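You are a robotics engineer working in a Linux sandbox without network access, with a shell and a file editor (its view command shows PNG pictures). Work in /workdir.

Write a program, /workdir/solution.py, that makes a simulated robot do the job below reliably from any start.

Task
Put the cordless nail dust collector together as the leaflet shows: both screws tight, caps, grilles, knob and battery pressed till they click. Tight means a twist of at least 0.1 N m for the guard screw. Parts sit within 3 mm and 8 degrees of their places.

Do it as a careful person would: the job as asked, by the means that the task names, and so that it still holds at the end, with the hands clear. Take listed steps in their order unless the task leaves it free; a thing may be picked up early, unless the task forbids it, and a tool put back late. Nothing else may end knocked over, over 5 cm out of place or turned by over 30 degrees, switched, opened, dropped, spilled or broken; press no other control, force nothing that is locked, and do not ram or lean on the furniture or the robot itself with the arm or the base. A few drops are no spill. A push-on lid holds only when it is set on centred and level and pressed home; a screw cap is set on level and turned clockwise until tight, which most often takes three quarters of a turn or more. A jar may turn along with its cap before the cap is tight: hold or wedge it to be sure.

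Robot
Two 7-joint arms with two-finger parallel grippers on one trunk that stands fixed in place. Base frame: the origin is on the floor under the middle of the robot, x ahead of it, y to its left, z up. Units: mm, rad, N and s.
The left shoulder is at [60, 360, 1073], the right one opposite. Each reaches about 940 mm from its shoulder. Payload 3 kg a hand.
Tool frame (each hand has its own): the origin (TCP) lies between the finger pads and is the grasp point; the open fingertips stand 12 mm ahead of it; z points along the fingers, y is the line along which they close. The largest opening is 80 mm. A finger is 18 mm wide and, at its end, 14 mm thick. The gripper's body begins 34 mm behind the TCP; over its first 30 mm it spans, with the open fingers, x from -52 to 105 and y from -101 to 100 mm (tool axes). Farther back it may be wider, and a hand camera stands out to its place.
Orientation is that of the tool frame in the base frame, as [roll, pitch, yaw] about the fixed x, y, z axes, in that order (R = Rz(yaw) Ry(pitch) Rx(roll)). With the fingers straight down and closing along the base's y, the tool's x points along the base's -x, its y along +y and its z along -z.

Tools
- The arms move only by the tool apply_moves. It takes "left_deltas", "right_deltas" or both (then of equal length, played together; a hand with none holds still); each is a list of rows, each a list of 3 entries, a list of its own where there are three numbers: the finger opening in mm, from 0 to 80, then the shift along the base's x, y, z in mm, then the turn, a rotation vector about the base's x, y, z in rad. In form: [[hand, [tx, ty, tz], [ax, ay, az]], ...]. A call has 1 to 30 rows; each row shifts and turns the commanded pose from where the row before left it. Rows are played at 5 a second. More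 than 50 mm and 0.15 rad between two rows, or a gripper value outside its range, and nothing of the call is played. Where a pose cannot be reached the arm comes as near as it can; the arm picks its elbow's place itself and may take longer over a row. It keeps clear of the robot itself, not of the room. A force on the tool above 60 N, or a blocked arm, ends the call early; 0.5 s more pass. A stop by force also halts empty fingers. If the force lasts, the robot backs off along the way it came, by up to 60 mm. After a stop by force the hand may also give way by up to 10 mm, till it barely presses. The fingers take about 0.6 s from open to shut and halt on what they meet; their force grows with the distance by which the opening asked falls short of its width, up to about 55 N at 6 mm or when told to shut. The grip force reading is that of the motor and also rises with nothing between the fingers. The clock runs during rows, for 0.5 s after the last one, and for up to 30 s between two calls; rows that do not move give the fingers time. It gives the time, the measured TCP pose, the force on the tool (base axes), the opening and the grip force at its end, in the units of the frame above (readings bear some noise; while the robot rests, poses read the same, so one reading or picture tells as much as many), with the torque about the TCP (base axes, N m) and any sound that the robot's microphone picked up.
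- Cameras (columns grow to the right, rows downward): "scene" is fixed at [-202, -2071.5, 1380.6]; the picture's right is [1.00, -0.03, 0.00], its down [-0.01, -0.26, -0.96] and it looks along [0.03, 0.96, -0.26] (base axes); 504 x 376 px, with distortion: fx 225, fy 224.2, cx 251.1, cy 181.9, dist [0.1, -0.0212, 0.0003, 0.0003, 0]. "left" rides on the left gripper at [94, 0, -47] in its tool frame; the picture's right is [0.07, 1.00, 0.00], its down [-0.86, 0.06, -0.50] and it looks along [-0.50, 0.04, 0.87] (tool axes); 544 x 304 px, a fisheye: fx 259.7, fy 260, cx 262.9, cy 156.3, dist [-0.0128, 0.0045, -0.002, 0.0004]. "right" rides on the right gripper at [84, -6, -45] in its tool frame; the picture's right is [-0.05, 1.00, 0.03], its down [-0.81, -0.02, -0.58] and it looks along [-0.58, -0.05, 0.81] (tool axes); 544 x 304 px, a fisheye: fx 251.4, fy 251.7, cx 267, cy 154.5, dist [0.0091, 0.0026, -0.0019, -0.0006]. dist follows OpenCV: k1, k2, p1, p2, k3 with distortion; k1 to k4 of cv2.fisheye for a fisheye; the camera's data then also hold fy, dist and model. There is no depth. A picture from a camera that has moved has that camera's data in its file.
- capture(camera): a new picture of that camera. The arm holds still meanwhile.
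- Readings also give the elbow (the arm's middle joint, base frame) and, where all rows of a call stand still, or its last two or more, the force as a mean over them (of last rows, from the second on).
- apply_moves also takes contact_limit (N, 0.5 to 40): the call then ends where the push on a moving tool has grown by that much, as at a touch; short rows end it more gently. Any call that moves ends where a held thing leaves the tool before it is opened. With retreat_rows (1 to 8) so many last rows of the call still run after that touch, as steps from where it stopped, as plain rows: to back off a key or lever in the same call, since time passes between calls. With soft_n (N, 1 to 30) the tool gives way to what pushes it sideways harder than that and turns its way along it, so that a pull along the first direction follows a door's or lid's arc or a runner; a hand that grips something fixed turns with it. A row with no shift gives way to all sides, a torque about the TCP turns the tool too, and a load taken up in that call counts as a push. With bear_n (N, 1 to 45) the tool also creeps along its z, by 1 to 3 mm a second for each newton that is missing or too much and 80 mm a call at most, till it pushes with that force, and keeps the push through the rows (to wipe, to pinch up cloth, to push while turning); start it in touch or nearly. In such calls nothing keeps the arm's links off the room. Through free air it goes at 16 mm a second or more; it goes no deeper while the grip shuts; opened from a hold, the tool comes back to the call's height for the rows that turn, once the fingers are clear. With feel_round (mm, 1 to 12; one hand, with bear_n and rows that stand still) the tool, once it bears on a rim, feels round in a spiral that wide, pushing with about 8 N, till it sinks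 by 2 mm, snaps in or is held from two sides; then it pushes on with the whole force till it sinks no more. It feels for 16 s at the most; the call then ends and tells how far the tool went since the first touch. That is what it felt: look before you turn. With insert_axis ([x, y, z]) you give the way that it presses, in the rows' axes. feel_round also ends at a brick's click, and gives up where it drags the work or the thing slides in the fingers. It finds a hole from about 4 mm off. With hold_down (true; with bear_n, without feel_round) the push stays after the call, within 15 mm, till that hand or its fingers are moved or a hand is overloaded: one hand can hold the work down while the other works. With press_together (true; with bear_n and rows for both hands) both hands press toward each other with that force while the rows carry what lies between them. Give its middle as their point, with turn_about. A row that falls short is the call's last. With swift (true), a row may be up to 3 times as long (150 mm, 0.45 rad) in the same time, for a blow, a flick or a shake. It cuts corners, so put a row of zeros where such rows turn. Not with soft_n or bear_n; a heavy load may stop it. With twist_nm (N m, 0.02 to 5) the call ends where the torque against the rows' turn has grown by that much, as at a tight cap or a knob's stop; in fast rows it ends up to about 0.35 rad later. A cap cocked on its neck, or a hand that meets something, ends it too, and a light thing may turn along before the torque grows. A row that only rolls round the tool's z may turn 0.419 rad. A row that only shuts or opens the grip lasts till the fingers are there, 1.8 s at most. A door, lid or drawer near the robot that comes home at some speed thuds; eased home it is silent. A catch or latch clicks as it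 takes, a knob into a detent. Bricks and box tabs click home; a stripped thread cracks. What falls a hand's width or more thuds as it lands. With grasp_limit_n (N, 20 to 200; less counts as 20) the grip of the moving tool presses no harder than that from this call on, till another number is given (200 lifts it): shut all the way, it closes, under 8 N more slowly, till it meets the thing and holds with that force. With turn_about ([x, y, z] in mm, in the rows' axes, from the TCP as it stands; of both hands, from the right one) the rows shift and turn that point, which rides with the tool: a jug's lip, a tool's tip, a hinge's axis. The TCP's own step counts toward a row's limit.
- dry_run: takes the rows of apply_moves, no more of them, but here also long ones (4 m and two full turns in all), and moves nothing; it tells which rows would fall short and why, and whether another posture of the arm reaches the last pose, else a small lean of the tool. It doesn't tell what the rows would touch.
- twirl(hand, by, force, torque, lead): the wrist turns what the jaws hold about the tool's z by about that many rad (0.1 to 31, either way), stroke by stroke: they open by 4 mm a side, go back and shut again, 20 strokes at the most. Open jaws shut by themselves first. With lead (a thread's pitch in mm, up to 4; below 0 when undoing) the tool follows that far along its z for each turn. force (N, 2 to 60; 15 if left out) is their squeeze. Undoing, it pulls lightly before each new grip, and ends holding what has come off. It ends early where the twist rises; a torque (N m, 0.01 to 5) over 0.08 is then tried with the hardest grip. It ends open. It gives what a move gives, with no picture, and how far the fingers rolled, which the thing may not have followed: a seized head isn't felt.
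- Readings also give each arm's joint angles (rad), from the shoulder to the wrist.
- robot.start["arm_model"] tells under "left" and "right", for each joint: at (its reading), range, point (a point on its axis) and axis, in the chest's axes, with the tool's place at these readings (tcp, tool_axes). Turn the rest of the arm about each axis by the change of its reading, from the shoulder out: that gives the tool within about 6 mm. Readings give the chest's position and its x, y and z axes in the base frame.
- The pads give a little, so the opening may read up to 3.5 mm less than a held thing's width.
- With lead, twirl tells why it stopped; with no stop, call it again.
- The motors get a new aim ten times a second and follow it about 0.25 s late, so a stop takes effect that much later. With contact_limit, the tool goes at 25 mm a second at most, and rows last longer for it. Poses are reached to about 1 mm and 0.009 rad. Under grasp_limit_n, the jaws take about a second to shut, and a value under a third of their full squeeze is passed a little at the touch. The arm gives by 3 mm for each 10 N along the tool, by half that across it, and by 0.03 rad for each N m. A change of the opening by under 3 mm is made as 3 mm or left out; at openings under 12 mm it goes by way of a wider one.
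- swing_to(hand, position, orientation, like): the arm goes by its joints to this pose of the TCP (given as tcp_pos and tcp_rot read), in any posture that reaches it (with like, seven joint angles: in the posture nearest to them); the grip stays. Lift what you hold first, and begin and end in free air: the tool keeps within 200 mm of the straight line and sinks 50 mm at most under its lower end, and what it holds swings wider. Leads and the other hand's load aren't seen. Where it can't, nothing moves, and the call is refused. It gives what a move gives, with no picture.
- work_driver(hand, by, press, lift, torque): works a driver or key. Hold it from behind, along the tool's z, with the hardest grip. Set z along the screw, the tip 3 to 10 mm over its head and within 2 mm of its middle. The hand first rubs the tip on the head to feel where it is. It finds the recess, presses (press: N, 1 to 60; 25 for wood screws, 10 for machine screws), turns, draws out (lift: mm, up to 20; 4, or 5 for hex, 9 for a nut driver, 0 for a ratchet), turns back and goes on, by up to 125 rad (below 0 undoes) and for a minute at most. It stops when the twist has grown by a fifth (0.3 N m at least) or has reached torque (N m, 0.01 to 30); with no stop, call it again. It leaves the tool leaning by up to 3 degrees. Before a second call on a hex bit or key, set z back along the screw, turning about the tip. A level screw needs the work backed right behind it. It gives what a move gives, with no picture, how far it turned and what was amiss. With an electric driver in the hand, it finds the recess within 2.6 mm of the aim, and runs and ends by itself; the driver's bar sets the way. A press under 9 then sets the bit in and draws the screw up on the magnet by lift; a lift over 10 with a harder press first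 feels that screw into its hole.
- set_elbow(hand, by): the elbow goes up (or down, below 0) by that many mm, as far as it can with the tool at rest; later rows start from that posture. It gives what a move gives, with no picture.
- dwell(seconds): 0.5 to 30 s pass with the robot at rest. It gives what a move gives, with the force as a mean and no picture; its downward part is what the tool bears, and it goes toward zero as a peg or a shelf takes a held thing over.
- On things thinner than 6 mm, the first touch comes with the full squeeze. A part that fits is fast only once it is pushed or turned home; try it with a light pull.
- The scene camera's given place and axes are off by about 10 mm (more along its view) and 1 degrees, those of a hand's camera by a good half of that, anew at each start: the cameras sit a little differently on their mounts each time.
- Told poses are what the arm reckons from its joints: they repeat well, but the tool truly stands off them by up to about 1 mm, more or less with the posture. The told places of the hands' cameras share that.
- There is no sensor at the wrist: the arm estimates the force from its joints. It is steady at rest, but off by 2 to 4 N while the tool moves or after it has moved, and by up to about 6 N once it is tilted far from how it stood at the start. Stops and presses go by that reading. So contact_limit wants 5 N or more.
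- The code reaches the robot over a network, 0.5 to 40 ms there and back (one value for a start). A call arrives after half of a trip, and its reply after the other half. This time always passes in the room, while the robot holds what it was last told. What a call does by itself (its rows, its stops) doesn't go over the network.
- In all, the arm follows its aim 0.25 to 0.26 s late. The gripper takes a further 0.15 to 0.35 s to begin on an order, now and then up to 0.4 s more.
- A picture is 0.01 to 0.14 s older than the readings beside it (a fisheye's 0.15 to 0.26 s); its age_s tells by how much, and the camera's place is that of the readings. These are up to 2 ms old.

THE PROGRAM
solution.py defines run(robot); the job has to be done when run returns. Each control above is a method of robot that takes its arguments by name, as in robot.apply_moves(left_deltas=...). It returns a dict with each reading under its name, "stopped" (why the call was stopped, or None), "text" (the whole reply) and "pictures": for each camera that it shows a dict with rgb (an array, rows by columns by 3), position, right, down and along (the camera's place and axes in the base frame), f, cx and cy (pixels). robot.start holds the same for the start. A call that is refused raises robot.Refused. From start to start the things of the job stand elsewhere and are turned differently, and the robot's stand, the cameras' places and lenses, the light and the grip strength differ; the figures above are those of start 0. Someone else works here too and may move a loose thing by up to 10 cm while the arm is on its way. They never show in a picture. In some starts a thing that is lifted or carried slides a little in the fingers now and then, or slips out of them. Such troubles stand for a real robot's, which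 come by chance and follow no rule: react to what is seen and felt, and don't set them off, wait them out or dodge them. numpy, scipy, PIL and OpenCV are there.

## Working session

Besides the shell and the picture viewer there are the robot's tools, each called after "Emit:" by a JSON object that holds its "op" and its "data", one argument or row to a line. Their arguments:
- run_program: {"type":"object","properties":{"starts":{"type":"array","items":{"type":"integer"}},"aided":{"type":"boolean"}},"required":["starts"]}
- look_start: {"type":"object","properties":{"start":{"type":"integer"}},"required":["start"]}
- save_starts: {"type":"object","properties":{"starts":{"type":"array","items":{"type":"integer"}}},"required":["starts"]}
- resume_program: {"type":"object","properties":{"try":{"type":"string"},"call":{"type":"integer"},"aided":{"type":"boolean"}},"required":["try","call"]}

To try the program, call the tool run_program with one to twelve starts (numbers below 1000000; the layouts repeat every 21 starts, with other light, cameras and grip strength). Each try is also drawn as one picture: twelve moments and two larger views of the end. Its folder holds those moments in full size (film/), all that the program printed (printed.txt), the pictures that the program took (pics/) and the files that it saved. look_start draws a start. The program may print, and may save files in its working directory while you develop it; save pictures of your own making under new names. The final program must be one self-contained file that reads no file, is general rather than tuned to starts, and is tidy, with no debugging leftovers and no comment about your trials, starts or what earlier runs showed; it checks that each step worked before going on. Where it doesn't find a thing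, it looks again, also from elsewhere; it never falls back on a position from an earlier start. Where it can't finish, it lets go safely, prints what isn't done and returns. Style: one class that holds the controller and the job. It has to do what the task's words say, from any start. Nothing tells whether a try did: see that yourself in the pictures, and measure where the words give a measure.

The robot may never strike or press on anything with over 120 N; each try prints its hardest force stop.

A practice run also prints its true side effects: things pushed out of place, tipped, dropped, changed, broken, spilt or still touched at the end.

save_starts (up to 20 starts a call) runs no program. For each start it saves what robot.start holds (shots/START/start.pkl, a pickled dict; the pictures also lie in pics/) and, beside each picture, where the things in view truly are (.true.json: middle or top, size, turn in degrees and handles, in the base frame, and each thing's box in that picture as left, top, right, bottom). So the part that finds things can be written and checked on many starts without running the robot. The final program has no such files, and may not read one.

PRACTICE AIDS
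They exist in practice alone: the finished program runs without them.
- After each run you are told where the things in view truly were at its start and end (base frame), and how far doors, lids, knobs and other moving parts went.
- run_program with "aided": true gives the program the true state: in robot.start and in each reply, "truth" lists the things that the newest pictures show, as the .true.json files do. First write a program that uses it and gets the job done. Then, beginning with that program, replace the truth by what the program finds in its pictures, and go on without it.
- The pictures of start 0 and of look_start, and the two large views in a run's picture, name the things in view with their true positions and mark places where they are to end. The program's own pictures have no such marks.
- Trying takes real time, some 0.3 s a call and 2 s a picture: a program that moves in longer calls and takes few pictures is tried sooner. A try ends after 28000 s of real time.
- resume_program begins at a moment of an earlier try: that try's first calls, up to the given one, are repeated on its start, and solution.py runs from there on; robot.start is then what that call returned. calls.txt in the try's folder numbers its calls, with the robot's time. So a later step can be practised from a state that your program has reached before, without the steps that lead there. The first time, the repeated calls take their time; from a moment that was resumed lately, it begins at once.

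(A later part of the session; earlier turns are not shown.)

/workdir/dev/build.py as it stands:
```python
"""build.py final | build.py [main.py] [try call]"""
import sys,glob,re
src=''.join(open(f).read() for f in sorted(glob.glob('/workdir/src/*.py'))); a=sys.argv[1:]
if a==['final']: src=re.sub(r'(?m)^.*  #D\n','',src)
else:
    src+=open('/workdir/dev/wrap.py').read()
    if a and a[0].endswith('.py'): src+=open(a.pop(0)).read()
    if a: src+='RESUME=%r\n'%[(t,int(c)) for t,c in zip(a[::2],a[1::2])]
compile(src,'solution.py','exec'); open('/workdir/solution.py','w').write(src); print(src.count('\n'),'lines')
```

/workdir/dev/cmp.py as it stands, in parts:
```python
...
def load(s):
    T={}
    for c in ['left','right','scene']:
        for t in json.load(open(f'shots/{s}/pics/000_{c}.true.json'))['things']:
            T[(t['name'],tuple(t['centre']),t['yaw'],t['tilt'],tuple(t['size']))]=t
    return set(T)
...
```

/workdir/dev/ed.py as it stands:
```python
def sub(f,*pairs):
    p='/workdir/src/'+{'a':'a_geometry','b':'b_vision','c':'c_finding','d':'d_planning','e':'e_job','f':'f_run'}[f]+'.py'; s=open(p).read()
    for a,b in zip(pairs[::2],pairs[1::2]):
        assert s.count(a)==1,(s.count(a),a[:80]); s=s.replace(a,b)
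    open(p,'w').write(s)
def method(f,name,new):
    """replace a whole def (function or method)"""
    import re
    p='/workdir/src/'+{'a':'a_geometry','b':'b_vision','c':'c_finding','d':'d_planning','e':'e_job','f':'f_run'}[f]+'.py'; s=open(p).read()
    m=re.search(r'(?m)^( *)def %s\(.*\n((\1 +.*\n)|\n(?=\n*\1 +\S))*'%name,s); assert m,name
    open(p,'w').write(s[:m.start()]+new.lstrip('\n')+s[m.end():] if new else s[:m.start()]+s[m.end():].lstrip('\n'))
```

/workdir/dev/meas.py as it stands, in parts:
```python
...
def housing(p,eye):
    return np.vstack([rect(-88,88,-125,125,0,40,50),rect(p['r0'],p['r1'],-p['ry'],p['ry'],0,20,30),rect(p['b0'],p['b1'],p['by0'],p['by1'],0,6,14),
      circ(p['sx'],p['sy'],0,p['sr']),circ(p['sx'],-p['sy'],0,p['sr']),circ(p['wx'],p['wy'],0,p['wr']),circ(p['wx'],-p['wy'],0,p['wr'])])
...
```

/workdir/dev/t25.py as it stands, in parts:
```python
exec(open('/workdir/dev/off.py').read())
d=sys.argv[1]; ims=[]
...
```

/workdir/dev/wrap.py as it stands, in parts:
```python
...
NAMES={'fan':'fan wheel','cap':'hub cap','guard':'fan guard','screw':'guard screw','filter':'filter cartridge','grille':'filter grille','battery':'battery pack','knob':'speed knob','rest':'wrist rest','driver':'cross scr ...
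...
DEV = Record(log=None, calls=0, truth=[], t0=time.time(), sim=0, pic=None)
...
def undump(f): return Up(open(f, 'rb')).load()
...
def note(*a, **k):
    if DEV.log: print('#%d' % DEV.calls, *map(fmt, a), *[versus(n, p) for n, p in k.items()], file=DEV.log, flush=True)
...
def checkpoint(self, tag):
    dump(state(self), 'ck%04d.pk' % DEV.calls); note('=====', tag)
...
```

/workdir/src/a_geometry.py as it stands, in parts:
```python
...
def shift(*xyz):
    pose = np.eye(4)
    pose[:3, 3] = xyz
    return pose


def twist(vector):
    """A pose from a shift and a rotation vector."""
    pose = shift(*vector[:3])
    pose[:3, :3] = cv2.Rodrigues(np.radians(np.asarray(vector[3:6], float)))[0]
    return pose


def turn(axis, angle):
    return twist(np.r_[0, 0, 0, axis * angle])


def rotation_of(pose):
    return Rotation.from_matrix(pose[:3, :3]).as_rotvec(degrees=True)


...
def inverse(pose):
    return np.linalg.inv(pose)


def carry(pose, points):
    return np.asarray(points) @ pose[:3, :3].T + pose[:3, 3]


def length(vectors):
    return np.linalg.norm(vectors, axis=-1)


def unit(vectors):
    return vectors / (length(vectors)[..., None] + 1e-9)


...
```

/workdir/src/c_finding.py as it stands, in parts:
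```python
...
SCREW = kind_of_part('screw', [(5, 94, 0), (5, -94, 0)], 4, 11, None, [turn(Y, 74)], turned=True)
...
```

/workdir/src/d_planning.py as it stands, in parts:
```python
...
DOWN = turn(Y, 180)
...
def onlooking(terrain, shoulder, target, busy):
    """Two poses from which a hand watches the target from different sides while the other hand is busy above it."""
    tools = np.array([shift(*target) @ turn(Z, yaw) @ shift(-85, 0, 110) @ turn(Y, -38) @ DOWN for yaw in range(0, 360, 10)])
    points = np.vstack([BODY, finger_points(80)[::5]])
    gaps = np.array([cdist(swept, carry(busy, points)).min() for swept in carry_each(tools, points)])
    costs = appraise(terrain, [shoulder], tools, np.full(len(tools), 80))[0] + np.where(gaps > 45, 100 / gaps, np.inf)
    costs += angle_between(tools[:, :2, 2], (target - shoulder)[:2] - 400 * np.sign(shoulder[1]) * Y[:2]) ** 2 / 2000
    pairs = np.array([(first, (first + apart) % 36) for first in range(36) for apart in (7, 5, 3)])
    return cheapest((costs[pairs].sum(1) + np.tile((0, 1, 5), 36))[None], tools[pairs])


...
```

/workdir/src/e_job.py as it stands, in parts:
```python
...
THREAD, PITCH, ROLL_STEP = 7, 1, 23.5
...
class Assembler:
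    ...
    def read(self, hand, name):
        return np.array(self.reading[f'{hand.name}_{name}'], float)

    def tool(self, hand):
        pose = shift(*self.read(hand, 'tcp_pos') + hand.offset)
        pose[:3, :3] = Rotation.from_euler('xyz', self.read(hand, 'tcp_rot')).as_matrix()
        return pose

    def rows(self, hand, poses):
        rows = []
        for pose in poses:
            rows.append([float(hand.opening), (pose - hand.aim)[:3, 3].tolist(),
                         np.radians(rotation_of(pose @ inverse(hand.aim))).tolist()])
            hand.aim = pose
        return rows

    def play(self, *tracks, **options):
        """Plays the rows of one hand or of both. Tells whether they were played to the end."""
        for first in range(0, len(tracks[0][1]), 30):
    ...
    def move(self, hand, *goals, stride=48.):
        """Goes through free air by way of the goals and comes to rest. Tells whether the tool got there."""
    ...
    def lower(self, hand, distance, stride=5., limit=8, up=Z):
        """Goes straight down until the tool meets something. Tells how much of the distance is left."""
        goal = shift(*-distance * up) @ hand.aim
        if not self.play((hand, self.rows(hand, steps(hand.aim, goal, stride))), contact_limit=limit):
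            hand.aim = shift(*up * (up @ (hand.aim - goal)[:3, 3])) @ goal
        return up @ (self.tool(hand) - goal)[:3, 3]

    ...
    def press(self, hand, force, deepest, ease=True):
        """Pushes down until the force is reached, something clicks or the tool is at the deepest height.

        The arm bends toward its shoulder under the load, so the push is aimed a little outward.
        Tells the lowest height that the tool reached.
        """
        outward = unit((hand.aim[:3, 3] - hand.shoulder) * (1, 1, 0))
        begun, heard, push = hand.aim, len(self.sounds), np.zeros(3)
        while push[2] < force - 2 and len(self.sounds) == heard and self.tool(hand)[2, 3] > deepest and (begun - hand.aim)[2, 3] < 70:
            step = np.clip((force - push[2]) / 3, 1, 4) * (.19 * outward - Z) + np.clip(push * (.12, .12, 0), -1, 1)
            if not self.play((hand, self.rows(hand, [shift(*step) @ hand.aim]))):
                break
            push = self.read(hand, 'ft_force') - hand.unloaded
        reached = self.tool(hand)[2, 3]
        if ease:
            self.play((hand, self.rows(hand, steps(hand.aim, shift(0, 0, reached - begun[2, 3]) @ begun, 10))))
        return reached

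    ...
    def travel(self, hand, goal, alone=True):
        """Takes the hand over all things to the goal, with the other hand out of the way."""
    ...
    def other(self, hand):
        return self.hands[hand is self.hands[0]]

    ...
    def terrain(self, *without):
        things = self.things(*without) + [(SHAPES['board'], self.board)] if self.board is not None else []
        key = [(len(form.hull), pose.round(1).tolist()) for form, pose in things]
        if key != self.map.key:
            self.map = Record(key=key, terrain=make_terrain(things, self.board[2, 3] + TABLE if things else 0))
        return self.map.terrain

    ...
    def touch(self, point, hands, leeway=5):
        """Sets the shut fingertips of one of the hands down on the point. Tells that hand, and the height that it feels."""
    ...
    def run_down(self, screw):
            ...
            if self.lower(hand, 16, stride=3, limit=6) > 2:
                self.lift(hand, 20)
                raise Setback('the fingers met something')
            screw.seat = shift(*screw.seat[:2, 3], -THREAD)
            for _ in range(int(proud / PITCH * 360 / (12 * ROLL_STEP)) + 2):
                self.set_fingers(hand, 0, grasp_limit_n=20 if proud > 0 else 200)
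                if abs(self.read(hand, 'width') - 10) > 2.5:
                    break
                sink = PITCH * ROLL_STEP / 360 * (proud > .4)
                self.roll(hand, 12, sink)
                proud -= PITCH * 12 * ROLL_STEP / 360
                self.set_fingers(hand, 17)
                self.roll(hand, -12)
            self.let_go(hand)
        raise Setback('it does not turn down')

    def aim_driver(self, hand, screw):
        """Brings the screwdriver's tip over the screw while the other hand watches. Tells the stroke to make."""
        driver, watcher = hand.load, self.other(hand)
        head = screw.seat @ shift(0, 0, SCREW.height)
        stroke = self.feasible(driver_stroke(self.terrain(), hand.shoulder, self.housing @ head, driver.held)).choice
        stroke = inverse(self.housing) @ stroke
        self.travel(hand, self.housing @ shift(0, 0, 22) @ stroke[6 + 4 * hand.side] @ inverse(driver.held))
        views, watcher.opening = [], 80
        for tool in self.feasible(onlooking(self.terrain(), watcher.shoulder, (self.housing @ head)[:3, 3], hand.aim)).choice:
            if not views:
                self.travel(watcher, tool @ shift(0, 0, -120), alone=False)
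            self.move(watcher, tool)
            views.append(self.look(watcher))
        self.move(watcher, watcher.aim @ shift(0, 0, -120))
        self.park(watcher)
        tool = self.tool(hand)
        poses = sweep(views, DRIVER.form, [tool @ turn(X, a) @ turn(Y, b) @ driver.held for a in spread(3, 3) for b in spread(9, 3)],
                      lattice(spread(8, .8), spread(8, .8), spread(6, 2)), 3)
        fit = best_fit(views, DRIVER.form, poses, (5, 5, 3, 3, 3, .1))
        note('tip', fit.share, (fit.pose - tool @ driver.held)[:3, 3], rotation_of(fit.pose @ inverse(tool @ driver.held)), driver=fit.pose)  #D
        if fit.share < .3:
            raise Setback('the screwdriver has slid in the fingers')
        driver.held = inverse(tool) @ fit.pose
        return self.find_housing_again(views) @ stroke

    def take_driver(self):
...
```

```bash
cd /workdir && cat > dev/lg.sh <<'E'
#!/bin/bash
# lg.sh run from to [all]
awk -v a=$2 -v b=$3 -v all=$4 '{n=$1; sub("#","",n); n+=0; if(n>=a && n<=b && (all=="all" || /^#/ || /heard|left the|reach|stopped|TOUCH/)) print}' /workdir/runs/$1/log.txt | cut -c1-${W:-170}
E
chmod +x dev/lg.sh; dev/lg.sh 032_start4 43 160 | grep -vE "plan|housing 0|inspect|pick " ; dev/lg.sh 032_start4 161 260 all | grep -vE "^  (21[6-9]|22[0-9]) "
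```

```text
#43 ===== draw the board nearer
#43 draw 90 [52.7 49.2 48.3 12.2 11.3]
#56 housing 12 0.86 [ 2.4 -0.7 -0.  -0.  -0.   0.1]
#56 slid -86.09
#56 ===== make room
#56 hemmed? filter 0.00 0.03
#56 hemmed? knob 1.82 1.82
#56 ===== fit fan 1
#67 held 0.70 79 [-0.1 -0.1  0.2] [0.1 0.  0.1] fan@[ 653. -173.  814.] err[ 0.2 -0.6  0.4] t0/0
#69 held 0.67 158 [ 0.1  0.  -0. ] [-0.   0.1  0.1] fan@[ 653. -171.  791.] err[0.  0.2 1. ] t0/0
#71 lowered 0.33 of 24.00
#74 seated 0.59 72 [ 0.7 -0.9  0.2 -0.   0.   0.1] fan@[ 653. -171.  761.] err[-1.2 -0.2  0.8] t0/0
#74 ===== fit fan 2
#86 held 0.65 79 [0.1 0.1 0.2] [ 0.2 -0.2  0.1] fan@[655. -89. 815.] err[ 0.3 -1.1  0.8] t0/1
#88 held 0.66 159 [ 0.1  0.  -0. ] [0.  0.1 0. ] fan@[656. -90. 791.] err[ 0.3 -0.2  0.9] t0/0
#90 lowered 0.22 of 24.00
#93 seated 0.58 65 [-0.1  0.6 -0.6 -0.5  0.1  0. ] fan@[656. -90. 761.] err[-0.  -1.4  0.8] t0/0
#93 ===== fit cap 1
#105   slid? 0.59 0.57 [ 0.8 -0.1 -1.5 -0.3  8.7 -0. ]
#105 held 0.59 21 [-0.2 -0.1  0.2] [ 0.  -0.1  0. ] cap@[ 654. -171.  811.] err[-0.5 -1.1  0.3] t0/0
#107 held 0.61 43 [-0.4  0.   0.2] [0.2 0.4 0. ] cap@[ 654. -171.  786.] err[-0.  -0.3 -0.5] t0/0
#109 lowered 0.79 of 5.50
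  116 r n8 t254/411 [ 653.6 -170.8  793.4] F [1. 1. 1.] M0.04 w0.0/35 conta=6 TOUCH6
  121 r n1 t257/422 [ 653.5 -170.8  791.8] F [-17.  -5.  41.] M0.03 w0.0/36 heard: snap
#122 pressed -0.53 ['snap']
#124 seated 0.81 35 [-0.5 -0.5  0.2  0.   0.1 -0. ] cap@[ 654. -171.  775.] err[ 0.5 -0.4  0.3] t0/0
#124 ===== fit cap 2
#136   slid? 0.51 0.69 [-0.7  0.1  1.4  0.3 -2.8  0. ]
#136 held 0.69 23 [-1.1  0.1  1.4] [ 0.3 -2.8  0. ] cap@[656. -90. 809.] err[ 1.2 -1.2 -0.7] t3/0
#138 held 0.73 47 [ 0.  0. -0.] [ 0.3 -0.1  0. ] cap@[656. -90. 786.] err[ 0.6 -1.7 -0.7] t0/3
#140 lowered 0.14 of 5.50
  149 l n8 t294/471 [657.3 -89.1 793.9] F [-0.  0. -1.] M-0.14 w0.0/36 conta=6 TOUCH6
  155 l n1 t298/483 [657.1 -89.  792.3] F [-16.  12.  37.] M-0.20 w0.0/36 heard: snap
#156 pressed -0.41 ['snap']
#158 seated 0.71 33 [ 0.4 -0.6  0.4 -0.4 -0.9 -0. ] cap@[656. -90. 775.] err[ 0.  -1.1  0.3] t0/0
#158 ===== fit guard 1
  161 l n7 t307/494 [701.6 212.1 887. ] F [ 0. -0. -1.] M-0.32 w79.9/0 
#162 inspect 0.73 guard@[777. 194. 752.] err[ 0.  -1.3  1.1] t1/0
#162 plan guard 0.59 left 3 direct <[776. 193. 765.] [ 4. -9.] 21> <[ 654. -131.  807.] [ -0. -10.] -2>
  163 l n27 t315/500 [777.  194.  796.8] F [-0. -1. -2.] M-0.26 w16.2/0 
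#164 pick guard left <[776. 193. 765.] [ 4. -9.] 21> 0.75 334 [-0.3  0.7 -1.2] guard@[777. 194. 752.] err[ 0.  -1.3  0.8] t0/0
  165 l n7 t316/502 [777.1 194.2 765. ] F [ 0. -1. -1.] M-0.17 w16.2/0 conta=8 
  166 l n2 t318/504 [777.1 194.2 764.9] F [ 0. -1. -1.] M-0.20 w7.3/46 grasp=200 
  167 l n3 t319/506 [776.9 193.9 788.6] F [ 1. -1. -0.] M-0.14 w7.3/46 
  168 l n14 t322/511 [ 654.4 -129.4  843.5] F [-1.  0. -2.] M-0.23 w7.3/46 
#169 held 0.69 274 [-0.4  0.   0.3] [-0.1  0.1 -0.1] guard@[ 655. -131.  830.] err[-0.  -0.6  0.2] t0/0
#169 housing 0 0.65 [ 0.2 -0.1 -0.4 -0.   0.   0. ]
  170 l n4 t324/513 [ 654.5 -130.4  819.9] F [ 1. -1. -0.] M-0.13 w7.3/47 
#171 held 0.70 548 [0. 0. 0.] [-0. -0.  0.] guard@[ 655. -132.  807.] err[ 0.1 -0.6  0.6] t0/0
#171 housing 0 0.64 [ 0.1 -0.  -0.4 -0.   0.   0.1]
  172 l n2 t325/515 [ 654.1 -130.5  817.3] F [ 2. -2. -0.] M-0.21 w7.3/46 
  173 l n6 t327/517 [ 654.3 -130.2  807. ] F [-0. -1. -0.] M-0.08 w7.3/46 conta=7 
#173 lowered 0.20 of 7.00
  174 l n2 t328/520 [ 654.3 -130.5  805.8] F [ 1. -0. -0.] M0.10 w16.2/0 
  175 l n3 t329/521 [ 654.4 -129.9  829.8] F [ 0. -1. -1.] M-0.18 w16.2/0 
  176 l n7 t331/523 [ 654.8 -129.3  840.5] F [-1. -2. -2.] M-0.08 w0.0/35 
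  177 l n4 t333/524 [ 655.4 -130.4  821.2] F [-0. -1. -2.] M-0.15 w0.0/34 conta=8 
  178 l n8 t334/531 [ 656.  -130.   818.2] F [-2. -0. -1.] M-0.18 w0.0/34 conta=6 TOUCH7
#178 pressed -0.01 []
  179 l n2 t335/533 [ 655.9 -129.9  848.2] F [ 1. -1. -1.] M-0.20 w0.0/34 
#180 seated 0.75 316 [ 0.3 -0.9  1.3 -0.3  0.2 -0.1] guard@[ 655. -131.  794.] err[ 0.1 -0.2  0.8] t0/0
#180 ===== fit screw 1
#180 plan screw 12.51 right 55 [-62. 274. -40.] <[ 595. -449.  754.] [ 5. 14.] 161> <[603. 152. 754.] [13.  7.] 118>
#180 plan screw 3.96 right 2 direct <[ 584. -406.  752.] [-0.  0.] -56> <[656. -33. 803.] [-70. -23.] 108>
  181 l n20 t343/543 [ 500.3  471.8 1080.2] F [-1. -2. -2.] M-0.13 w0.0/34 
  182 r n12 t347/545 [ 616.1 -368.7  812.1] F [ 0. -0.  2.] M0.08 w79.9/0 
  184 r n6 t349/547 [ 636.1 -424.3  818.6] F [1. 0. 0.] M-0.10 w79.9/0 
#185 inspect 0.60 screw@[ 592. -415.  744.] err[ 0.1 -0.4 -0.2] t74/74
#185 plan screw 3.95 right 2 direct <[ 585. -406.  752.] [-0. -0.] -52> <[656. -33. 803.] [-70. -23.] 108>
  186 r n15 t354/552 [ 584.9 -406.7  784.1] F [0. 1. 2.] M0.03 w19.1/0 
#187 pick screw right <[ 585. -406.  752.] [-0. -0.] -52> 0.73 54 [ 0.4 -1.2  0. ] screw@[ 592. -415.  744.] err[ 0.1 -0.4 -0.2] t74/74
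  188 r n7 t356/554 [ 585.3 -406.9  751.9] F [2. 1. 3.] M0.07 w19.1/0 conta=8 
  189 r n2 t357/558 [ 585.3 -406.9  751.7] F [1. 1. 2.] M0.09 w9.6/46 grasp=200 
  190 r n3 t358/560 [ 585.7 -406.8  775.9] F [-0.  1. -2.] M-0.12 w9.6/46 
  191 r n30 t365/571 [655.1 -32.  845.7] F [2. 3. 2.] M-0.49 w9.6/45 
  192 r n2 t366/572 [655.4 -32.1 836.1] F [3. 4. 2.] M-0.57 w9.6/46 
#193 held 0.80 30 [-0.8  0.   0. ] [ 0. -0.  0.] screw@[657. -36. 823.] err[-0.2 -0.2 -0.3] t0/5
#193 housing 0 0.75 [-0.1 -0.2 -0.5 -0.   0.1 -0.2]
  194 r n3 t367/575 [656.4 -33.3 812.2] F [3. 2. 2.] M-0.55 w9.6/46 
#195 held 0.81 60 [0. 0. 0.] [ 0. -0.  0.] screw@[658. -37. 799.] err[-0.3 -0.5 -0.2] t0/4
#195 housing 0 0.65 [-0.3  0.3 -0.4 -0.   0.1  0. ]
  196 r n2 t368/577 [656.4 -32.7 809.7] F [2. 3. 2.] M-0.40 w9.6/46 
  197 r n5 t370/581 [656.3 -32.5 801. ] F [2. 3. 2.] M-0.59 w9.6/46 conta=7 
#197 lowered -1.28 of 4.00
  198 r n2 t371/583 [656.2 -32.5 801.1] F [2. 3. 2.] M-0.60 w17.8/0 
  199 r n3 t372/584 [655.9 -32.3 824.6] F [2. 3. 0.] M-0.49 w17.8/0 
#199 proud 6
  200 r n24 t378/588 [657.7 -36.1 820.8] F [0. 0. 1.] M0.10 w20.8/0 
  201 r n6 t379/589 [658.  -36.2 804.5] F [-0.  1.  4.] M0.09 w20.8/0 conta=6 
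  202 r n2 t381/593 [658.3 -36.6 804.5] F [-0.  1.  3.] M0.11 w9.2/24 grasp=20 
  203 r n12 t384/605 [657.6 -36.5 803.9] F [-4. -0.  1.] M0.10 w9.2/23 
  204 r n2 t385/608 [657.5 -36.5 803.9] F [1. 1. 1.] M0.12 w17.2/0 
  205 r n12 t388/611 [658.6 -36.9 804.2] F [-0.  1.  1.] M0.01 w17.2/0 
  206 r n2 t390/614 [658.7 -36.6 803.8] F [1. 2. 1.] M-0.01 w9.9/23 grasp=20 
  207 r n12 t393/626 [657.6 -36.2 802.6] F [-1.  0.  1.] M0.05 w9.9/23 
  208 r n2 t394/628 [658.4 -36.2 802.6] F [1. 0. 0.] M0.17 w16.8/0 
  209 r n12 t397/631 [658.3 -36.7 802.5] F [-0.  2.  1.] M-0.12 w16.8/0 
  210 r n2 t398/634 [658.6 -36.4 802.2] F [5. 3. 0.] M0.10 w9.6/22 grasp=20 
  211 r n12 t402/647 [657.4 -36.  801.4] F [-2.  1.  2.] M0.04 w9.6/22 
  212 r n2 t403/650 [658.2 -36.2 801.5] F [ 0. -1.  0.] M0.08 w16.8/0 
  213 r n12 t406/652 [658.1 -37.1 801.3] F [1. 2. 1.] M-0.04 w16.8/0 
  214 r n2 t407/656 [658.2 -36.6 801.1] F [-0.  1.  1.] M-0.03 w9.9/17 grasp=20 
  215 r n12 t410/670 [657.5 -36.3 800.5] F [-3.  0.  2.] M0.02 w9.9/17 
  230 r n2 t442/793 [658.6 -36.6 797.9] F [3. 3. 2.] M0.10 w9.6/20 grasp=20 
  231 r n12 t445/810 [658.2 -37.5 797.7] F [-1. -1.  8.] M0.05 w9.9/21 
  232 r n2 t447/821 [658.1 -37.5 797.7] F [ 1.  1. -0.] M0.07 w16.8/0 
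  233 r n12 t450/831 [659.1 -36.  797.8] F [4. 3. 4.] M-0.05 w16.8/0 
  234 r n2 t451/838 [659.  -36.1 797.8] F [2. 0. 6.] M-0.22 w9.6/46 grasp=200 
  235 r n12 t454/849 [658.4 -37.8 797.7] F [-4. -2. 10.] M0.32 w9.6/47 
  236 r n2 t456/854 [658.4 -37.8 797.7] F [1. 1. 1.] M0.19 w16.5/0 
  237 r n12 t459/866 [659.1 -35.3 797.8] F [1. 4. 5.] M0.13 w16.5/0 
  238 r n2 t460/871 [658.9 -35.3 797.8] F [-0.  2.  0.] M0.11 w24.4/0 
  239 r n3 t461/874 [658.4 -36.5 818.9] F [0. 1. 0.] M-0.12 w24.4/0 
#239 SETBACK no hand can get at it
#239 ===== end
```

```bash
cd /workdir && python3 - <<'E'
exec(open('/workdir/dev/ed.py').read())
sub('e','key = [(len(form.hull), pose','key = [(form.hull.sum(), pose')
E
dev/lg.sh 032_start4 108 123 all; dev/lg.sh 032_start18 43 260 | grep -vE "housing 0|pick |held|inspect [.0-9]* (fan|cap|guard)|plan (fan|cap|guard)"
```

```text
  108 r n2 t243/394 [ 653.4 -171.4  794.9] F [0. 0. 2.] M0.16 w15.8/46 
  109 r n5 t244/397 [ 653.2 -171.8  787.2] F [-0. -0.  4.] M0.04 w15.8/46 conta=7 
#109 lowered 0.79 of 5.50
  110 r n1 t245/400 [ 653.3 -171.7  787.1] F [-9. -4. 16.] M0.04 w15.8/46 
  111 r n1 t246/402 [ 653.2 -171.8  787.2] F [1. 0. 1.] M0.04 w15.8/46 
  112 r n2 t247/404 [ 653.2 -171.8  787.2] F [1. 1. 1.] M0.04 w23.8/0 
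  113 r n3 t248/404 [ 653.7 -171.9  811.3] F [ 1.  1. -1.] M-0.14 w23.8/0 
  114 r n6 t250/407 [ 653.2 -171.4  813.4] F [0. 0. 1.] M0.04 w0.0/36 
  115 r n4 t252/408 [ 653.4 -170.9  795.2] F [ 1. -0.  1.] M0.07 w0.0/36 conta=8 
  116 r n8 t254/411 [ 653.6 -170.8  793.4] F [1. 1. 1.] M0.04 w0.0/35 conta=6 TOUCH6
  117 r n1 t254/414 [ 653.7 -170.8  793.2] F [-5. -1.  9.] M0.05 w0.0/36 
  118 r n1 t255/416 [ 653.7 -170.8  793.1] F [-6. -2. 17.] M0.03 w0.0/36 
  119 r n1 t256/418 [ 653.7 -170.8  792.9] F [-10.  -4.  26.] M0.03 w0.0/35 
  120 r n1 t256/420 [ 653.9 -170.8  792.5] F [-14.  -5.  34.] M0.03 w0.0/36 
  121 r n1 t257/422 [ 653.5 -170.8  791.8] F [-17.  -5.  41.] M0.03 w0.0/36 heard: snap
  122 r n2 t258/425 [ 653.3 -170.9  792.1] F [-1.  1.  4.] M0.04 w0.0/36 
#122 pressed -0.53 ['snap']
  123 r n2 t259/426 [ 653.  -170.6  821.4] F [1. 0. 1.] M0.07 w0.0/35 
#43 inspect 0.73 screw@[ 876. -338.  720.] err[0.4 1.7 0.2] t74/74
#47 inspect 0.50 screw@[ 726. -435.  732.] err[0.5 0.9 0.2] t74/74
#51 inspect 0.03 screw@[ 571. -416.  732.] err[-153.9   19.9    0.2] t74/74
#55 inspect 0.04 screw@[ 732. -325.  732.] err[  6.6 111.1   0.2] t74/74
#61 inspect 0.03 screw@[968. 534. 720.] err[ 91.8 874.3   0.2] t74/74
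#67 inspect 0.19 screw@[ 864. -338.  720.] err[-12.4   2.2   0.2] t74/74
#72 inspect 0.10 screw@[516.  30. 720.] err[-209.4  466.3  -11.8] t74/74
#72 ===== draw the board nearer
#72 draw 0 [6.5 8.9 8.1 8.5 9.1]
#72 ===== make room
#72 hemmed? filter 0.02 0.02
#72 ===== fit fan 1
  88 r n15 t213/328 [721.2 -96.1 761.3] F [0. 0. 1.] M0.02 w17.8/38 conta=7 TOUCH15
#88 lowered 0.25 of 24.00
#91 seated 0.53 63 [-0.4 -1.   0.1 -0.6 -0.5  0. ] fan@[722. -95. 749.] err[-0.5  0.8  1.2] t0/0
#91 ===== fit fan 2
#107 lowered 0.38 of 24.00
#110 seated 0.49 59 [-0.3  1.1 -0.3 -0.5  0.   0. ] fan@[727. -14. 749.] err[-0.8  0.1  1.2] t0/0
#110 ===== fit cap 1
  126 r n5 t279/410 [723.  -95.1 779.7] F [1. 2. 2.] M0.00 w15.7/38 conta=7 TOUCH5
#126 lowered 5.70 of 5.50
  127 r n3 t282/422 [722.  -96.7 774.1] F [1. 3. 1.] M-0.09 w15.7/38 bear_=12 feel_=3 the right tool went since the first touch: [-1.2, -1.6, -5.7]|heard: snap|stopped in
#127 felt round 0.10
  132 r n8 t290/433 [722.2 -95.2 780.6] F [1. 0. 2.] M-0.11 w0.0/30 conta=6 TOUCH6
#132 pressed -0.11 ['snap']
#134 seated 0.78 35 [-0.1  0.4  0.1  1.   1.2 -0. ] cap@[722. -95. 764.] err[-0.3  0.9  0.7] t0/0
#134 ===== fit cap 2
#146   slid? 0.56 0.56 [-2.2  0.   1.2  0.1  5.2  0. ]
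#150 lowered 0.75 of 5.50
  151 l n1 t318/467 [727.9 -13.7 772.4] F [-7.  4. 13.] M0.24 w15.9/38 heard: snap
  157 l n8 t327/479 [728.2 -13.9 779.9] F [2. 0. 1.] M0.11 w0.0/29 conta=6 TOUCH8
#157 pressed -0.17 ['snap']
#159 seated 0.83 33 [0.3 0.2 0.2 0.  0.9 0. ] cap@[727. -14. 764.] err[0.3 0.2 0.7] t0/0
#159 ===== fit guard 1
#174 lowered 0.43 of 7.00
  179 l n8 t361/525 [731.5 -56.2 806.8] F [1. 1. 2.] M0.09 w0.0/30 conta=6 TOUCH8
#179 pressed 0.17 []
#181 seated 0.66 327 [ 0.8 -0.5  0.2  0.1  0.  -0. ] guard@[724. -55. 782.] err[-0.5  0.4  1.2] t0/0
#181 ===== fit screw 1
#181 plan screw 12.23 right 42 [-123.  172.  -40.] <[ 878. -338.  731.] [ -1. -15.] 176> <[618. 126. 743.] [ -1. -15.] 176>
#181 plan screw 10.58 right 35 [-112.  166.  -40.] <[ 728. -435.  741.] [0. 0.] -37> <[615. 128. 741.] [-0.  0.] 86>
#186 inspect 0.57 screw@[ 726. -435.  732.] err[0.5 0.9 0.2] t74/74
#186 plan screw 10.59 right 3 [-116.  165.  -40.] <[ 737. -436.  741.] [0. 0.] -4> <[617. 137. 741.] [-0. -0.] 86>
#200 inspect 0.66 screw@[616. 126. 732.] err[-0.7  0.6  0.2] t74/74
#200 plan screw 2.44 left 2 direct <[615. 137. 741.] [-0. -0.] -86> <[731.  44. 791.] [-74.   5.] 86>
  214 l n5 t434/624 [733.3  43.1 794.4] F [-2.  2. -1.] M0.35 w9.7/38 conta=7 TOUCH5
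#214 lowered 4.14 of 4.00
  215 l n3 t438/640 [731.2  43.8 789.1] F [ 1.  0. -1.] M0.03 w9.7/38 bear_=12 feel_=3 the left tool went since the first touch: [-2.2, 0.8, -5.3]|stopped in row 3 (left 
#215 felt round -1.16
#217 proud 6
#257 SETBACK no hand can get at it
#257 ===== end
```

```bash
cd /workdir && dev/lg.sh 032_start18 121 127 all;  dev/lg.sh 032_start18 187 216 all | grep -v plan; dev/lg.sh 032_start18 245 257 all
```

```text
  121 r n15 t274/402 [722.6 -95.3 809.7] F [-1.  0. -0.] M-0.05 w15.7/38 
#122 held 0.72 23 [ 0.4 -0.2  0. ] [0.3 2.7 0. ] cap@[723. -95. 799.] err[0.7 0.8 1.3] t3/0
#122 housing 0 0.79 [ 0.4  0.6  0.1  0.  -0.  -0. ]
  123 r n4 t276/405 [722.8 -95.5 785.9] F [3. 1. 2.] M-0.20 w15.7/38 
#124 held 0.70 47 [0.1 0.  0. ] [0.1 1.  0. ] cap@[723. -95. 776.] err[ 0.7 -0.   0.6] t1/2
#124 housing 0 0.76 [-0.1 -0.1 -0.   0.  -0.  -0. ]
  125 r n2 t277/407 [722.9 -95.  782.5] F [1. 2. 1.] M-0.17 w15.7/37 
  126 r n5 t279/410 [723.  -95.1 779.7] F [1. 2. 2.] M0.00 w15.7/38 conta=7 TOUCH5
#126 lowered 5.70 of 5.50
  127 r n3 t282/422 [722.  -96.7 774.1] F [1. 3. 1.] M-0.09 w15.7/38 bear_=12 feel_=3 the right tool went since the first touch: [-1.2, -1.6, -5.7]|heard: snap|stopped in
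#127 felt round 0.10
  187 r n8 t384/554 [ 737.3 -435.9  773. ] F [3. 2. 0.] M-0.14 w18.6/0 
#188 pick screw right <[ 737. -436.  741.] [0. 0.] -4> 0.60 72 [-1.2  0.   0. ] screw@[ 726. -435.  732.] err[0.5 0.9 0.2] t74/74
  189 r n7 t386/556 [ 737.7 -435.7  740.6] F [2. 1. 1.] M-0.14 w18.6/0 conta=8 
  190 r n2 t388/559 [ 737.7 -435.7  740.7] F [2. 1. 1.] M-0.14 w9.7/38 grasp=200 
  191 r n3 t389/561 [ 737.4 -435.8  764.9] F [ 1.  0. -2.] M-0.17 w9.7/38 
  192 r n19 t393/568 [616.6 137.8 768.2] F [0. 2. 0.] M-0.02 w9.5/38 
  193 r n5 t395/570 [616.9 138.7 744.2] F [ 2. -1. -0.] M-0.04 w9.5/38 conta=8 
  194 r n4 t396/573 [617.3 138.8 741.6] F [ 1. -0.  2.] M0.01 w9.5/38 conta=6 
  195 r n2 t397/576 [617.3 138.6 740.3] F [ 1.  0. -0.] M-0.02 w17.6/0 
  196 r n3 t399/577 [617.3 138.3 764.8] F [ 3.  2. -0.] M-0.12 w17.6/0 
  197 r n20 t404/581 [579.5  96.1 795.1] F [1. 2. 0.] M-0.21 w79.9/0 
  199 r n6 t405/583 [579.9 155.3 794.9] F [ 0.  2. -0.] M-0.17 w79.9/0 
#200 inspect 0.66 screw@[616. 126. 732.] err[-0.7  0.6  0.2] t74/74
  201 r n30 t413/590 [ 498.9 -471.  1081.5] F [-1.  2. -0.] M-0.13 w79.9/0 
  202 r n2 t414/591 [ 499.  -470.8 1081.4] F [-0.  2. -0.] M-0.14 w79.9/0 
  203 l n17 t418/594 [616.  137.1 771.6] F [0. 0. 1.] M0.11 w18.9/0 
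#204 pick screw left <[615. 137. 741.] [-0. -0.] -86> 0.76 56 [ 0.8 -2.   0. ] screw@[616. 126. 732.] err[-0.7  0.6  0.2] t74/74
  205 l n7 t420/596 [616.3 137.4 739.5] F [ 0. -0.  2.] M0.20 w18.9/0 conta=8 
  206 l n2 t421/600 [616.3 137.4 739.5] F [ 0. -0.  0.] M0.21 w9.7/39 grasp=200 
  207 l n3 t422/603 [615.8 137.9 763.6] F [-1. -0.  0.] M0.02 w9.7/38 
  208 l n30 t429/613 [732.2  43.1 829.6] F [ 0. -1. -2.] M0.14 w9.7/38 
  209 l n3 t430/614 [732.4  43.6 823.8] F [-1. -0. -3.] M0.34 w9.7/38 
#210 held 0.99 33 [-0.8  0.   0. ] [ 0. -0.  0.] screw@[732.  39. 810.] err[-0.5  1.1  0.4] t0/4
#210 housing 0 0.68 [ 0.4 -0.3 -0.9  0.1  0.  -0.1]
  211 l n3 t432/617 [732.4  43.1 800.4] F [-1. -0. -3.] M0.18 w9.7/38 
#212 held 0.92 66 [0. 0. 0.] [ 0. -0.  0.] screw@[732.  39. 787.] err[-0.5  0.7 -0. ] t0/4
#212 housing 0 0.68 [-0.1  0.1 -1.   0.1  0.1  0. ]
  213 l n2 t433/619 [733.1  43.  796.7] F [-1.  0. -2.] M0.22 w9.7/38 
  214 l n5 t434/624 [733.3  43.1 794.4] F [-2.  2. -1.] M0.35 w9.7/38 conta=7 TOUCH5
#214 lowered 4.14 of 4.00
  215 l n3 t438/640 [731.2  43.8 789.1] F [ 1.  0. -1.] M0.03 w9.7/38 bear_=12 feel_=3 the left tool went since the first touch: [-2.2, 0.8, -5.3]|stopped in row 3 (left 
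#215 felt round -1.16
  216 l n2 t439/643 [731.2  43.8 789.1] F [ 0.  0. -2.] M0.03 w17.8/0 
  245 l n12 t504/831 [731.2  39.3 785.4] F [-4.  2.  7.] M0.13 w9.7/18 
  246 l n2 t506/843 [731.1  39.2 785.4] F [-0. -1.  0.] M0.12 w16.7/0 
  247 l n12 t509/858 [732.6  40.4 785.9] F [-3.  1.  7.] M0.14 w16.7/0 
  248 l n2 t511/869 [731.7  40.3 785.8] F [-5.  3.  9.] M0.16 w9.7/21 grasp=20 
  249 l n12 t514/883 [731.8  38.6 785.5] F [1. 1. 8.] M0.22 w9.7/21 
  250 l n2 t516/893 [731.7  38.9 785.5] F [2. 1. 2.] M0.26 w16.5/0 
  251 l n12 t519/903 [732.9  40.5 785.9] F [-1.  4.  8.] M0.28 w17.0/1 
  252 l n2 t520/910 [732.   40.8 786. ] F [-5.  4.  8.] M0.32 w9.5/38 grasp=200 
  253 l n12 t523/922 [731.7  38.8 785.5] F [-0.  1.  9.] M0.16 w9.5/38 
  254 l n2 t525/934 [731.5  39.5 785.6] F [-0.  2.  3.] M0.13 w17.6/0 
  255 l n12 t528/945 [731.4  37.1 785.9] F [-1. -6.  7.] M0.13 w17.3/0 
  256 l n2 t530/953 [731.5  37.2 786.1] F [2. 0. 0.] M0.14 w25.1/0 
  257 l n3 t531/955 [732.3  39.7 806.3] F [ 2. -0.  1.] M0.07 w25.4/0 
#257 SETBACK no hand can get at it
#257 ===== end
```

```bash
cd /workdir && cat > dev/t26.py <<'E'
"""when did things move (from truths in the views)"""
exec(open('/workdir/dev/off.py').read())
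d='/workdir/runs/'+sys.argv[1]; seen=[]
for f in sorted(glob.glob(d+'/v*.pk')):
    v,s=undump(f)
    for t in v['truth']:
        if t['name'] in [NAMES[n] for n in sys.argv[2:]] and not any(u['name']==t['name'] and length(np.subtract(u['centre'],t['centre']))<float(os.environ.get('D',3)) and abs((u['yaw']-t['yaw']+180)%360-180)<float(os.environ.get('A',400)) for u in seen):
            seen.append(t); print(v['call'],t['name'],t['centre'],t['yaw'],t['tilt'])
E
python3 dev/t26.py 032_start18 filter
```

```text
3 filter cartridge [792.0, -238.0, 737.0] 113.0 0
3 filter cartridge [787.0, -325.0, 737.0] 88.0 0
45 filter cartridge [810.0, -346.0, 737.0] 88.0 0
```

```bash
cd /workdir && python3 - <<'E'
exec(open('/workdir/dev/ed.py').read())
sub('e','''        outward = unit((hand.aim[:3, 3] - hand.shoulder) * (1, 1, 0))
''','''        inward = unit((hand.shoulder - hand.aim[:3, 3]) * (1, 1, 0))
''','(.19 * outward - Z)','(.19 * inward - Z)','The arm bends toward its shoulder under the load, so the push is aimed a little outward.','The arm stretches outward under the load, so the push is aimed a little toward its shoulder.',
'''(proud > .4)''','''(self.tool(hand)[2, 3] > point[2] - THREAD + 9.9)''')
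E
cat > dev/m_drv.py <<'E'
def tr(a,w):
    a.robot.capture(camera=w.name)
    note('   T',*[(t['name'][-7:],t['centre'],t['yaw'],t['tilt']) for t in DEV.truth if t['name'] in(NAMES['housing'],NAMES['driver']) or t['name']==NAMES['screw'] and t['centre'][2]>a.housing[2,3]-9])
def MAIN(a):
    screw=[p for p in a.parts if p.kind is SCREW and p.fitted][0]
    point=carry(a.housing@screw.seat,15*Z)
    note('proud',a.touch(point,a.hands,10)[1]-point[2])
    hand=a.take_driver(); w=a.other(hand)
    stroke=a.aim_driver(hand,screw)
    a.travel(w,shift(520,a.housing[1,3]+520*w.side,1000)@turn(X,-30*w.side)@DOWN,alone=False)
    tools=stroke@inverse(hand.load.held)
    a.move(hand,*[shift(0,0,8)@t for t in tools[6+4*hand.side::-1]])
    a.stroke=stroke; checkpoint(a,'aimed'); tr(a,w)
    a.lower(hand,14,stride=1.5,limit=6); note('depth',(a.tool(hand)-tools[0])[:3,3])
    a.press(hand,12,tools[0][2,3]-6,ease=False); tr(a,w)
    P=shift(*stroke[0][:3,3])
    for k in range(16):
        a.play((hand,a.rows(hand,[P@turn(Z,-3.75*j)@inverse(P)@hand.aim for j in (1,2)]))); note('depth',(a.tool(hand)-tools[0])[2,3],a.read(hand,'moment').round(2).tolist()); tr(a,w)
E
python3 dev/build.py dev/m_drv.py 032_start4 239 032_start18 257
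```

```text
1787 lines
```

Emit:
{"op": "resume_program", "data": {
  "try": "032_start4",
  "call": 239,
  "aided": true
}}

```text
start 4: the program ran to its end; ended at 505 s after 18 calls; force stops 0; side effects: dx driver is still touched; dx board hangs over the edge; picture: runs/033_start4/film.png
truly, at the start (base frame, mm): fan guard middle [859.0, 193.0, 751.0], turned -69.0 degrees; fan wheel middle [659.0, 290.0, 748.0], turned 146.0 degrees; filter cartridge middle [841.0, -332.0, 749.0], turned 27.0 degrees; fan wheel middle [577.0, 27.0, 748.0], turned -9.0 degrees; filter cartridge middle [821.0, -425.0, 749.0], turned 81.0 degrees; wrist rest middle [583.0, 198.0, 756.0], turned 80.0 degrees; hub cap middle [575.0, -86.0, 744.0], turned -113.0 degrees; guard screw middle [676.0, -453.0, 744.0], turned -76.0 degrees; filter grille middle [839.0, -522.0, 745.0], turned 163.0 degrees; hub cap middle [728.0, 240.0, 744.0], turned 120.0 degrees; guard screw middle [674.0, -416.0, 744.0], turned -62.0 degrees; filter grille middle [647.0, -557.0, 745.0], turned 18.0 degrees; speed knob middle [882.0, -39.0, 747.0], turned 137.0 degrees; battery pack middle [726.0, -435.0, 749.0], turned -102.0 degrees; dust collector housing middle [733.0, -132.0, 766.0], turned -92.0 degrees; dust collector board middle [728.0, -132.0, 741.0], turned -92.0 degrees
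truly, at the end (base frame, mm): fan guard middle [655.0, -131.0, 793.0], turned -92.0 degrees; fan wheel middle [656.0, -90.0, 760.0], turned 134.0 degrees; filter cartridge middle [760.0, -329.0, 749.0], turned 28.0 degrees; fan wheel middle [653.0, -172.0, 760.0], turned 45.0 degrees; filter cartridge middle [740.0, -422.0, 749.0], turned 82.0 degrees; wrist rest middle [500.0, 201.0, 756.0], turned 80.0 degrees; hub cap middle [653.0, -172.0, 775.0], turned 137.0 degrees; guard screw middle [595.0, -451.0, 744.0], turned -34.0 degrees; filter grille middle [759.0, -519.0, 745.0], turned 164.0 degrees; hub cap middle [656.0, -90.0, 775.0], turned 131.0 degrees; guard screw middle [658.0, -37.0, 782.0], turned 66.0 degrees; filter grille middle [568.0, -556.0, 745.0], turned 18.0 degrees; speed knob middle [799.0, -37.0, 747.0], turned 137.0 degrees; battery pack middle [645.0, -433.0, 749.0], turned -102.0 degrees; cross screwdriver middle [658.0, -35.0, 911.0], turned 0.0 degrees; dust collector housing middle [650.0, -131.0, 766.0], turned -92.0 degrees
Traceback (most recent call last):
  File "solution.py", line 1764, in run
    try: MAIN(a)
         ~~~~^^^
  File "solution.py", line 1777, in MAIN
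    stroke=a.aim_driver(hand,screw)
  File "solution.py", line 1528, in aim_driver
    self.travel(watcher, tool @ shift(0, 0, -120), alone=False)
    ~~~~~~~~~~~^^^^^^^^^^^^^^^^^^^^^^^^^^^^^^^^^^^^^^^^^^^^^^^^
  File "solution.py", line 1133, in travel
    raise Setback('the arm does not get there')
<run_path>.Setback: the arm does not get there

sim 505 real 862 cpu 3 calls 257
```

```bash
cd /workdir && W=260 dev/lg.sh 033_start4 0 999 all; ls runs/033_start4/film
```

```text
#239 resumed ('032_start4', 239)
  240 r n5 t464/807 [658.4 -36.7 823. ] F [ 0. -0.  1.] M-0.10 w0.0/36 
  241 r n5 t465/809 [657.9 -36.9 801.6] F [-1.  1.  4.] M0.23 w0.0/36 conta=8 
  242 r n8 t466/814 [657.8 -36.9 801.6] F [-0.  2.  2.] M0.18 w0.0/35 conta=6 TOUCH4
#242 proud -0.23
  243 r n30 t473/820 [ 543.4 -341.9  880.1] F [ 1.  2. -0.] M-0.10 w79.9/0 
  244 r n3 t474/821 [ 543.4 -341.8  879.8] F [ 1.  2. -1.] M-0.11 w79.9/0 
  246 r n7 t476/824 [ 582.9 -450.9  880.1] F [1. 2. 1.] M-0.03 w79.9/0 
#247 inspect 0.49 driver@[ 522. -412.  757.] err[0.5 3.6 1.6] t91/0
  248 r n16 t481/829 [ 522.8 -340.2  791.3] F [1. 1. 2.] M-0.01 w40.9/0 
#249 pick driver right <[ 524. -341.  759.] [-40.   1.] 88> 0.49 77 [-0.2  2.4  0.4] driver@[ 522. -412.  757.] err[0.5 3.6 1.8] t90/0
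  250 r n7 t483/831 [ 523.1 -339.7  759.6] F [2. 2. 3.] M-0.01 w40.9/0 conta=8 
  251 r n2 t484/834 [ 523.2 -340.3  759.4] F [2. 2. 2.] M-0.12 w32.7/46 grasp=200 
  252 r n3 t485/836 [ 522.8 -341.2  783. ] F [ 2.  2. -0.] M-0.03 w32.7/46 
  253 r n22 t490/843 [657.1 -40.3 985.9] F [-1.  0.  0.] M0.05 w32.7/46 
  254 l n24 t496/849 [756.8  89.5 995.2] F [-1.  1. -2.] M-0.06 w79.9/0 left hand out of reach, approached as far as the arm can: row 21 (row 21: the arm is stretched; short by 5.0 mm and 0.017 rad)
  255 l n2 t497/850 [756.6  89.2 994.7] F [-2. -0. -2.] M-0.02 w79.9/0 
  256 l swing_to n0 t501/855 [ 499.9  470.  1080.2] F [-0. -1. -1.] M-0.16 w79.9/0 
  257 l n24 t505/862 [755.4  92.5 994.4] F [ 1. -0. -4.] M-0.23 w79.9/0 left hand out of reach, approached as far as the arm can: row 21 (row 21: the arm is stretched; short by 8.0 mm and 0.035 rad)
#257 Traceback (most recent call last):
  File "solution.py", line 1764, in run
    try: MAIN(a)
         ~~~~^^^
  File "solution.py", line 1777, in MAIN
    stroke=a.aim_driver(hand,screw)
  File "solution.py", line 1528, in aim_driver
    self.travel(watcher, tool @ shift(0, 0, -120), alone=False)
    ~~~~~~~~~~~^^^^^^^^^^^^^^^^^^^^^^^^^^^^^^^^^^^^^^^^^^^^^^^^
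  File "solution.py", line 1133, in travel
    raise Setback('the arm does not get there')
<run_path>.Setback: the arm does not get there

00_0s.png
01_22s.png
02_59s.png
03_110s.png
04_136s.png
05_161s.png
06_209s.png
07_253s.png
08_298s.png
09_354s.png
10_445s.png
11_505s.png
```

```bash
cd /workdir && sed -n '203p;204p' runs/032_start4/calls.txt | cut -c1-400; ls runs/032_start4 | grep -v pk
```

```text
203 383.9 s apply_moves
204 385.4 s apply_moves
calls.txt
film
film.png
log.txt
pics
printed.txt
solution.py
```

```bash
cd /workdir && python3 - <<'E'
exec(open('/workdir/dev/ed.py').read())
method('e','rows','''
    def rows(self, hand, poses):
        """The rows that lead through the poses. The robot takes them in tenths of a mm and in mrad."""
        rows = []
        for pose in poses:
            step, swing = (pose - hand.aim)[:3, 3].round(1), np.radians(rotation_of(pose @ inverse(hand.aim))).round(3)
            rows.append([float(hand.opening), step.tolist(), swing.tolist()])
            hand.aim = twist(np.r_[hand.aim[:3, 3] + step, np.degrees(swing)]) @ shift(*-hand.aim[:3, 3]) @ hand.aim
        return rows
''')
sub('e','''stroke[6 + 4 * hand.side] @''','stroke[0] @','''                self.travel(watcher, tool @ shift(0, 0, -120), alone=False)
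            self.move(watcher, tool)
''','''                self.travel(watcher, tool, alone=False)
            else:
                self.move(watcher, tool)
''','''        self.move(watcher, watcher.aim @ shift(0, 0, -120))
''','')
sub('d','shift(-85, 0, 110)','shift(-100, 0, 110)')
E
python3 - <<'E'
s=open('/workdir/dev/m_drv.py').read()
s=s.replace("    note('proud',a.touch(point,a.hands,10)[1]-point[2])\n","""    h=a.hands[0]
    for sg in (1,-1):
        t=a.tool(h); a.play((h,[[80,[.06*sg,.14*sg,.26*sg],[.0006*sg,.0014*sg,.0026*sg]]]*30)); a.play((h,[[80,[0,0,0],[0,0,0]]]*2)); note('round',(a.tool(h)-t)[:3,3],np.radians(rotation_of(a.tool(h)@inverse(t)))*1000)
""").replace("tools[6+4*hand.side::-1]","tools[:1]")
open('/workdir/dev/m_drv.py','w').write(s)
E
python3 dev/build.py dev/m_drv.py 032_start4 239 032_start18 257
```

```text
1790 lines
```

Emit:
{"op": "resume_program", "data": {
  "try": "032_start4",
  "call": 239,
  "aided": true
}}

```text
start 4: the program ran to its end; ended at 533 s after 59 calls; force stops 0; side effects: dx driver is still touched; dx board hangs over the edge; picture: runs/034_start4/film.png
truly, at the start (base frame, mm): fan guard middle [859.0, 193.0, 751.0], turned -69.0 degrees; fan wheel middle [659.0, 290.0, 748.0], turned 146.0 degrees; filter cartridge middle [841.0, -332.0, 749.0], turned 27.0 degrees; fan wheel middle [577.0, 27.0, 748.0], turned -9.0 degrees; filter cartridge middle [821.0, -425.0, 749.0], turned 81.0 degrees; wrist rest middle [583.0, 198.0, 756.0], turned 80.0 degrees; hub cap middle [575.0, -86.0, 744.0], turned -113.0 degrees; guard screw middle [676.0, -453.0, 744.0], turned -76.0 degrees; filter grille middle [839.0, -522.0, 745.0], turned 163.0 degrees; hub cap middle [728.0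, 240.0, 744.0], turned 120.0 degrees; guard screw middle [674.0, -416.0, 744.0], turned -62.0 degrees; filter grille middle [647.0, -557.0, 745.0], turned 18.0 degrees; speed knob middle [882.0, -39.0, 747.0], turned 137.0 degrees; battery pack middle [726.0, -435.0, 749.0], turned -102.0 degrees; dust collector housing middle [733.0, -132.0, 766.0], turned -92.0 degrees; dust collector board middle [728.0, -132.0, 741.0], turned -92.0 degrees
truly, at the end (base frame, mm): fan guard middle [655.0, -131.0, 793.0], turned -92.0 degrees; fan wheel middle [656.0, -90.0, 760.0], turned 134.0 degrees; filter cartridge middle [760.0, -329.0, 749.0], turned 28.0 degrees; fan wheel middle [653.0, -172.0, 760.0], turned 45.0 degrees; filter cartridge middle [740.0, -422.0, 749.0], turned 82.0 degrees; wrist rest middle [500.0, 201.0, 756.0], turned 80.0 degrees; hub cap middle [653.0, -172.0, 775.0], turned 137.0 degrees; filter grille middle [759.0, -519.0, 745.0], turned 164.0 degrees; hub cap middle [656.0, -90.0, 775.0], turned 131.0 degrees; guard screw middle [658.0, -37.0, 782.0], turned 4.0 degrees; filter grille middle [568.0, -556.0, 745.0], turned 18.0 degrees; speed knob middle [799.0, -37.0, 747.0], turned 137.0 degrees; battery pack middle [645.0, -433.0, 749.0], turned -102.0 degrees; cross screwdriver middle [653.0, -38.0, 889.0], turned 156.0 degrees; dust collector housing middle [650.0, -131.0, 766.0], turned -92.0 degrees; dust collector board middle [645.0, -130.0, 741.0], turned -92.0 degrees
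sim 533 real 136 cpu 3 calls 298
```

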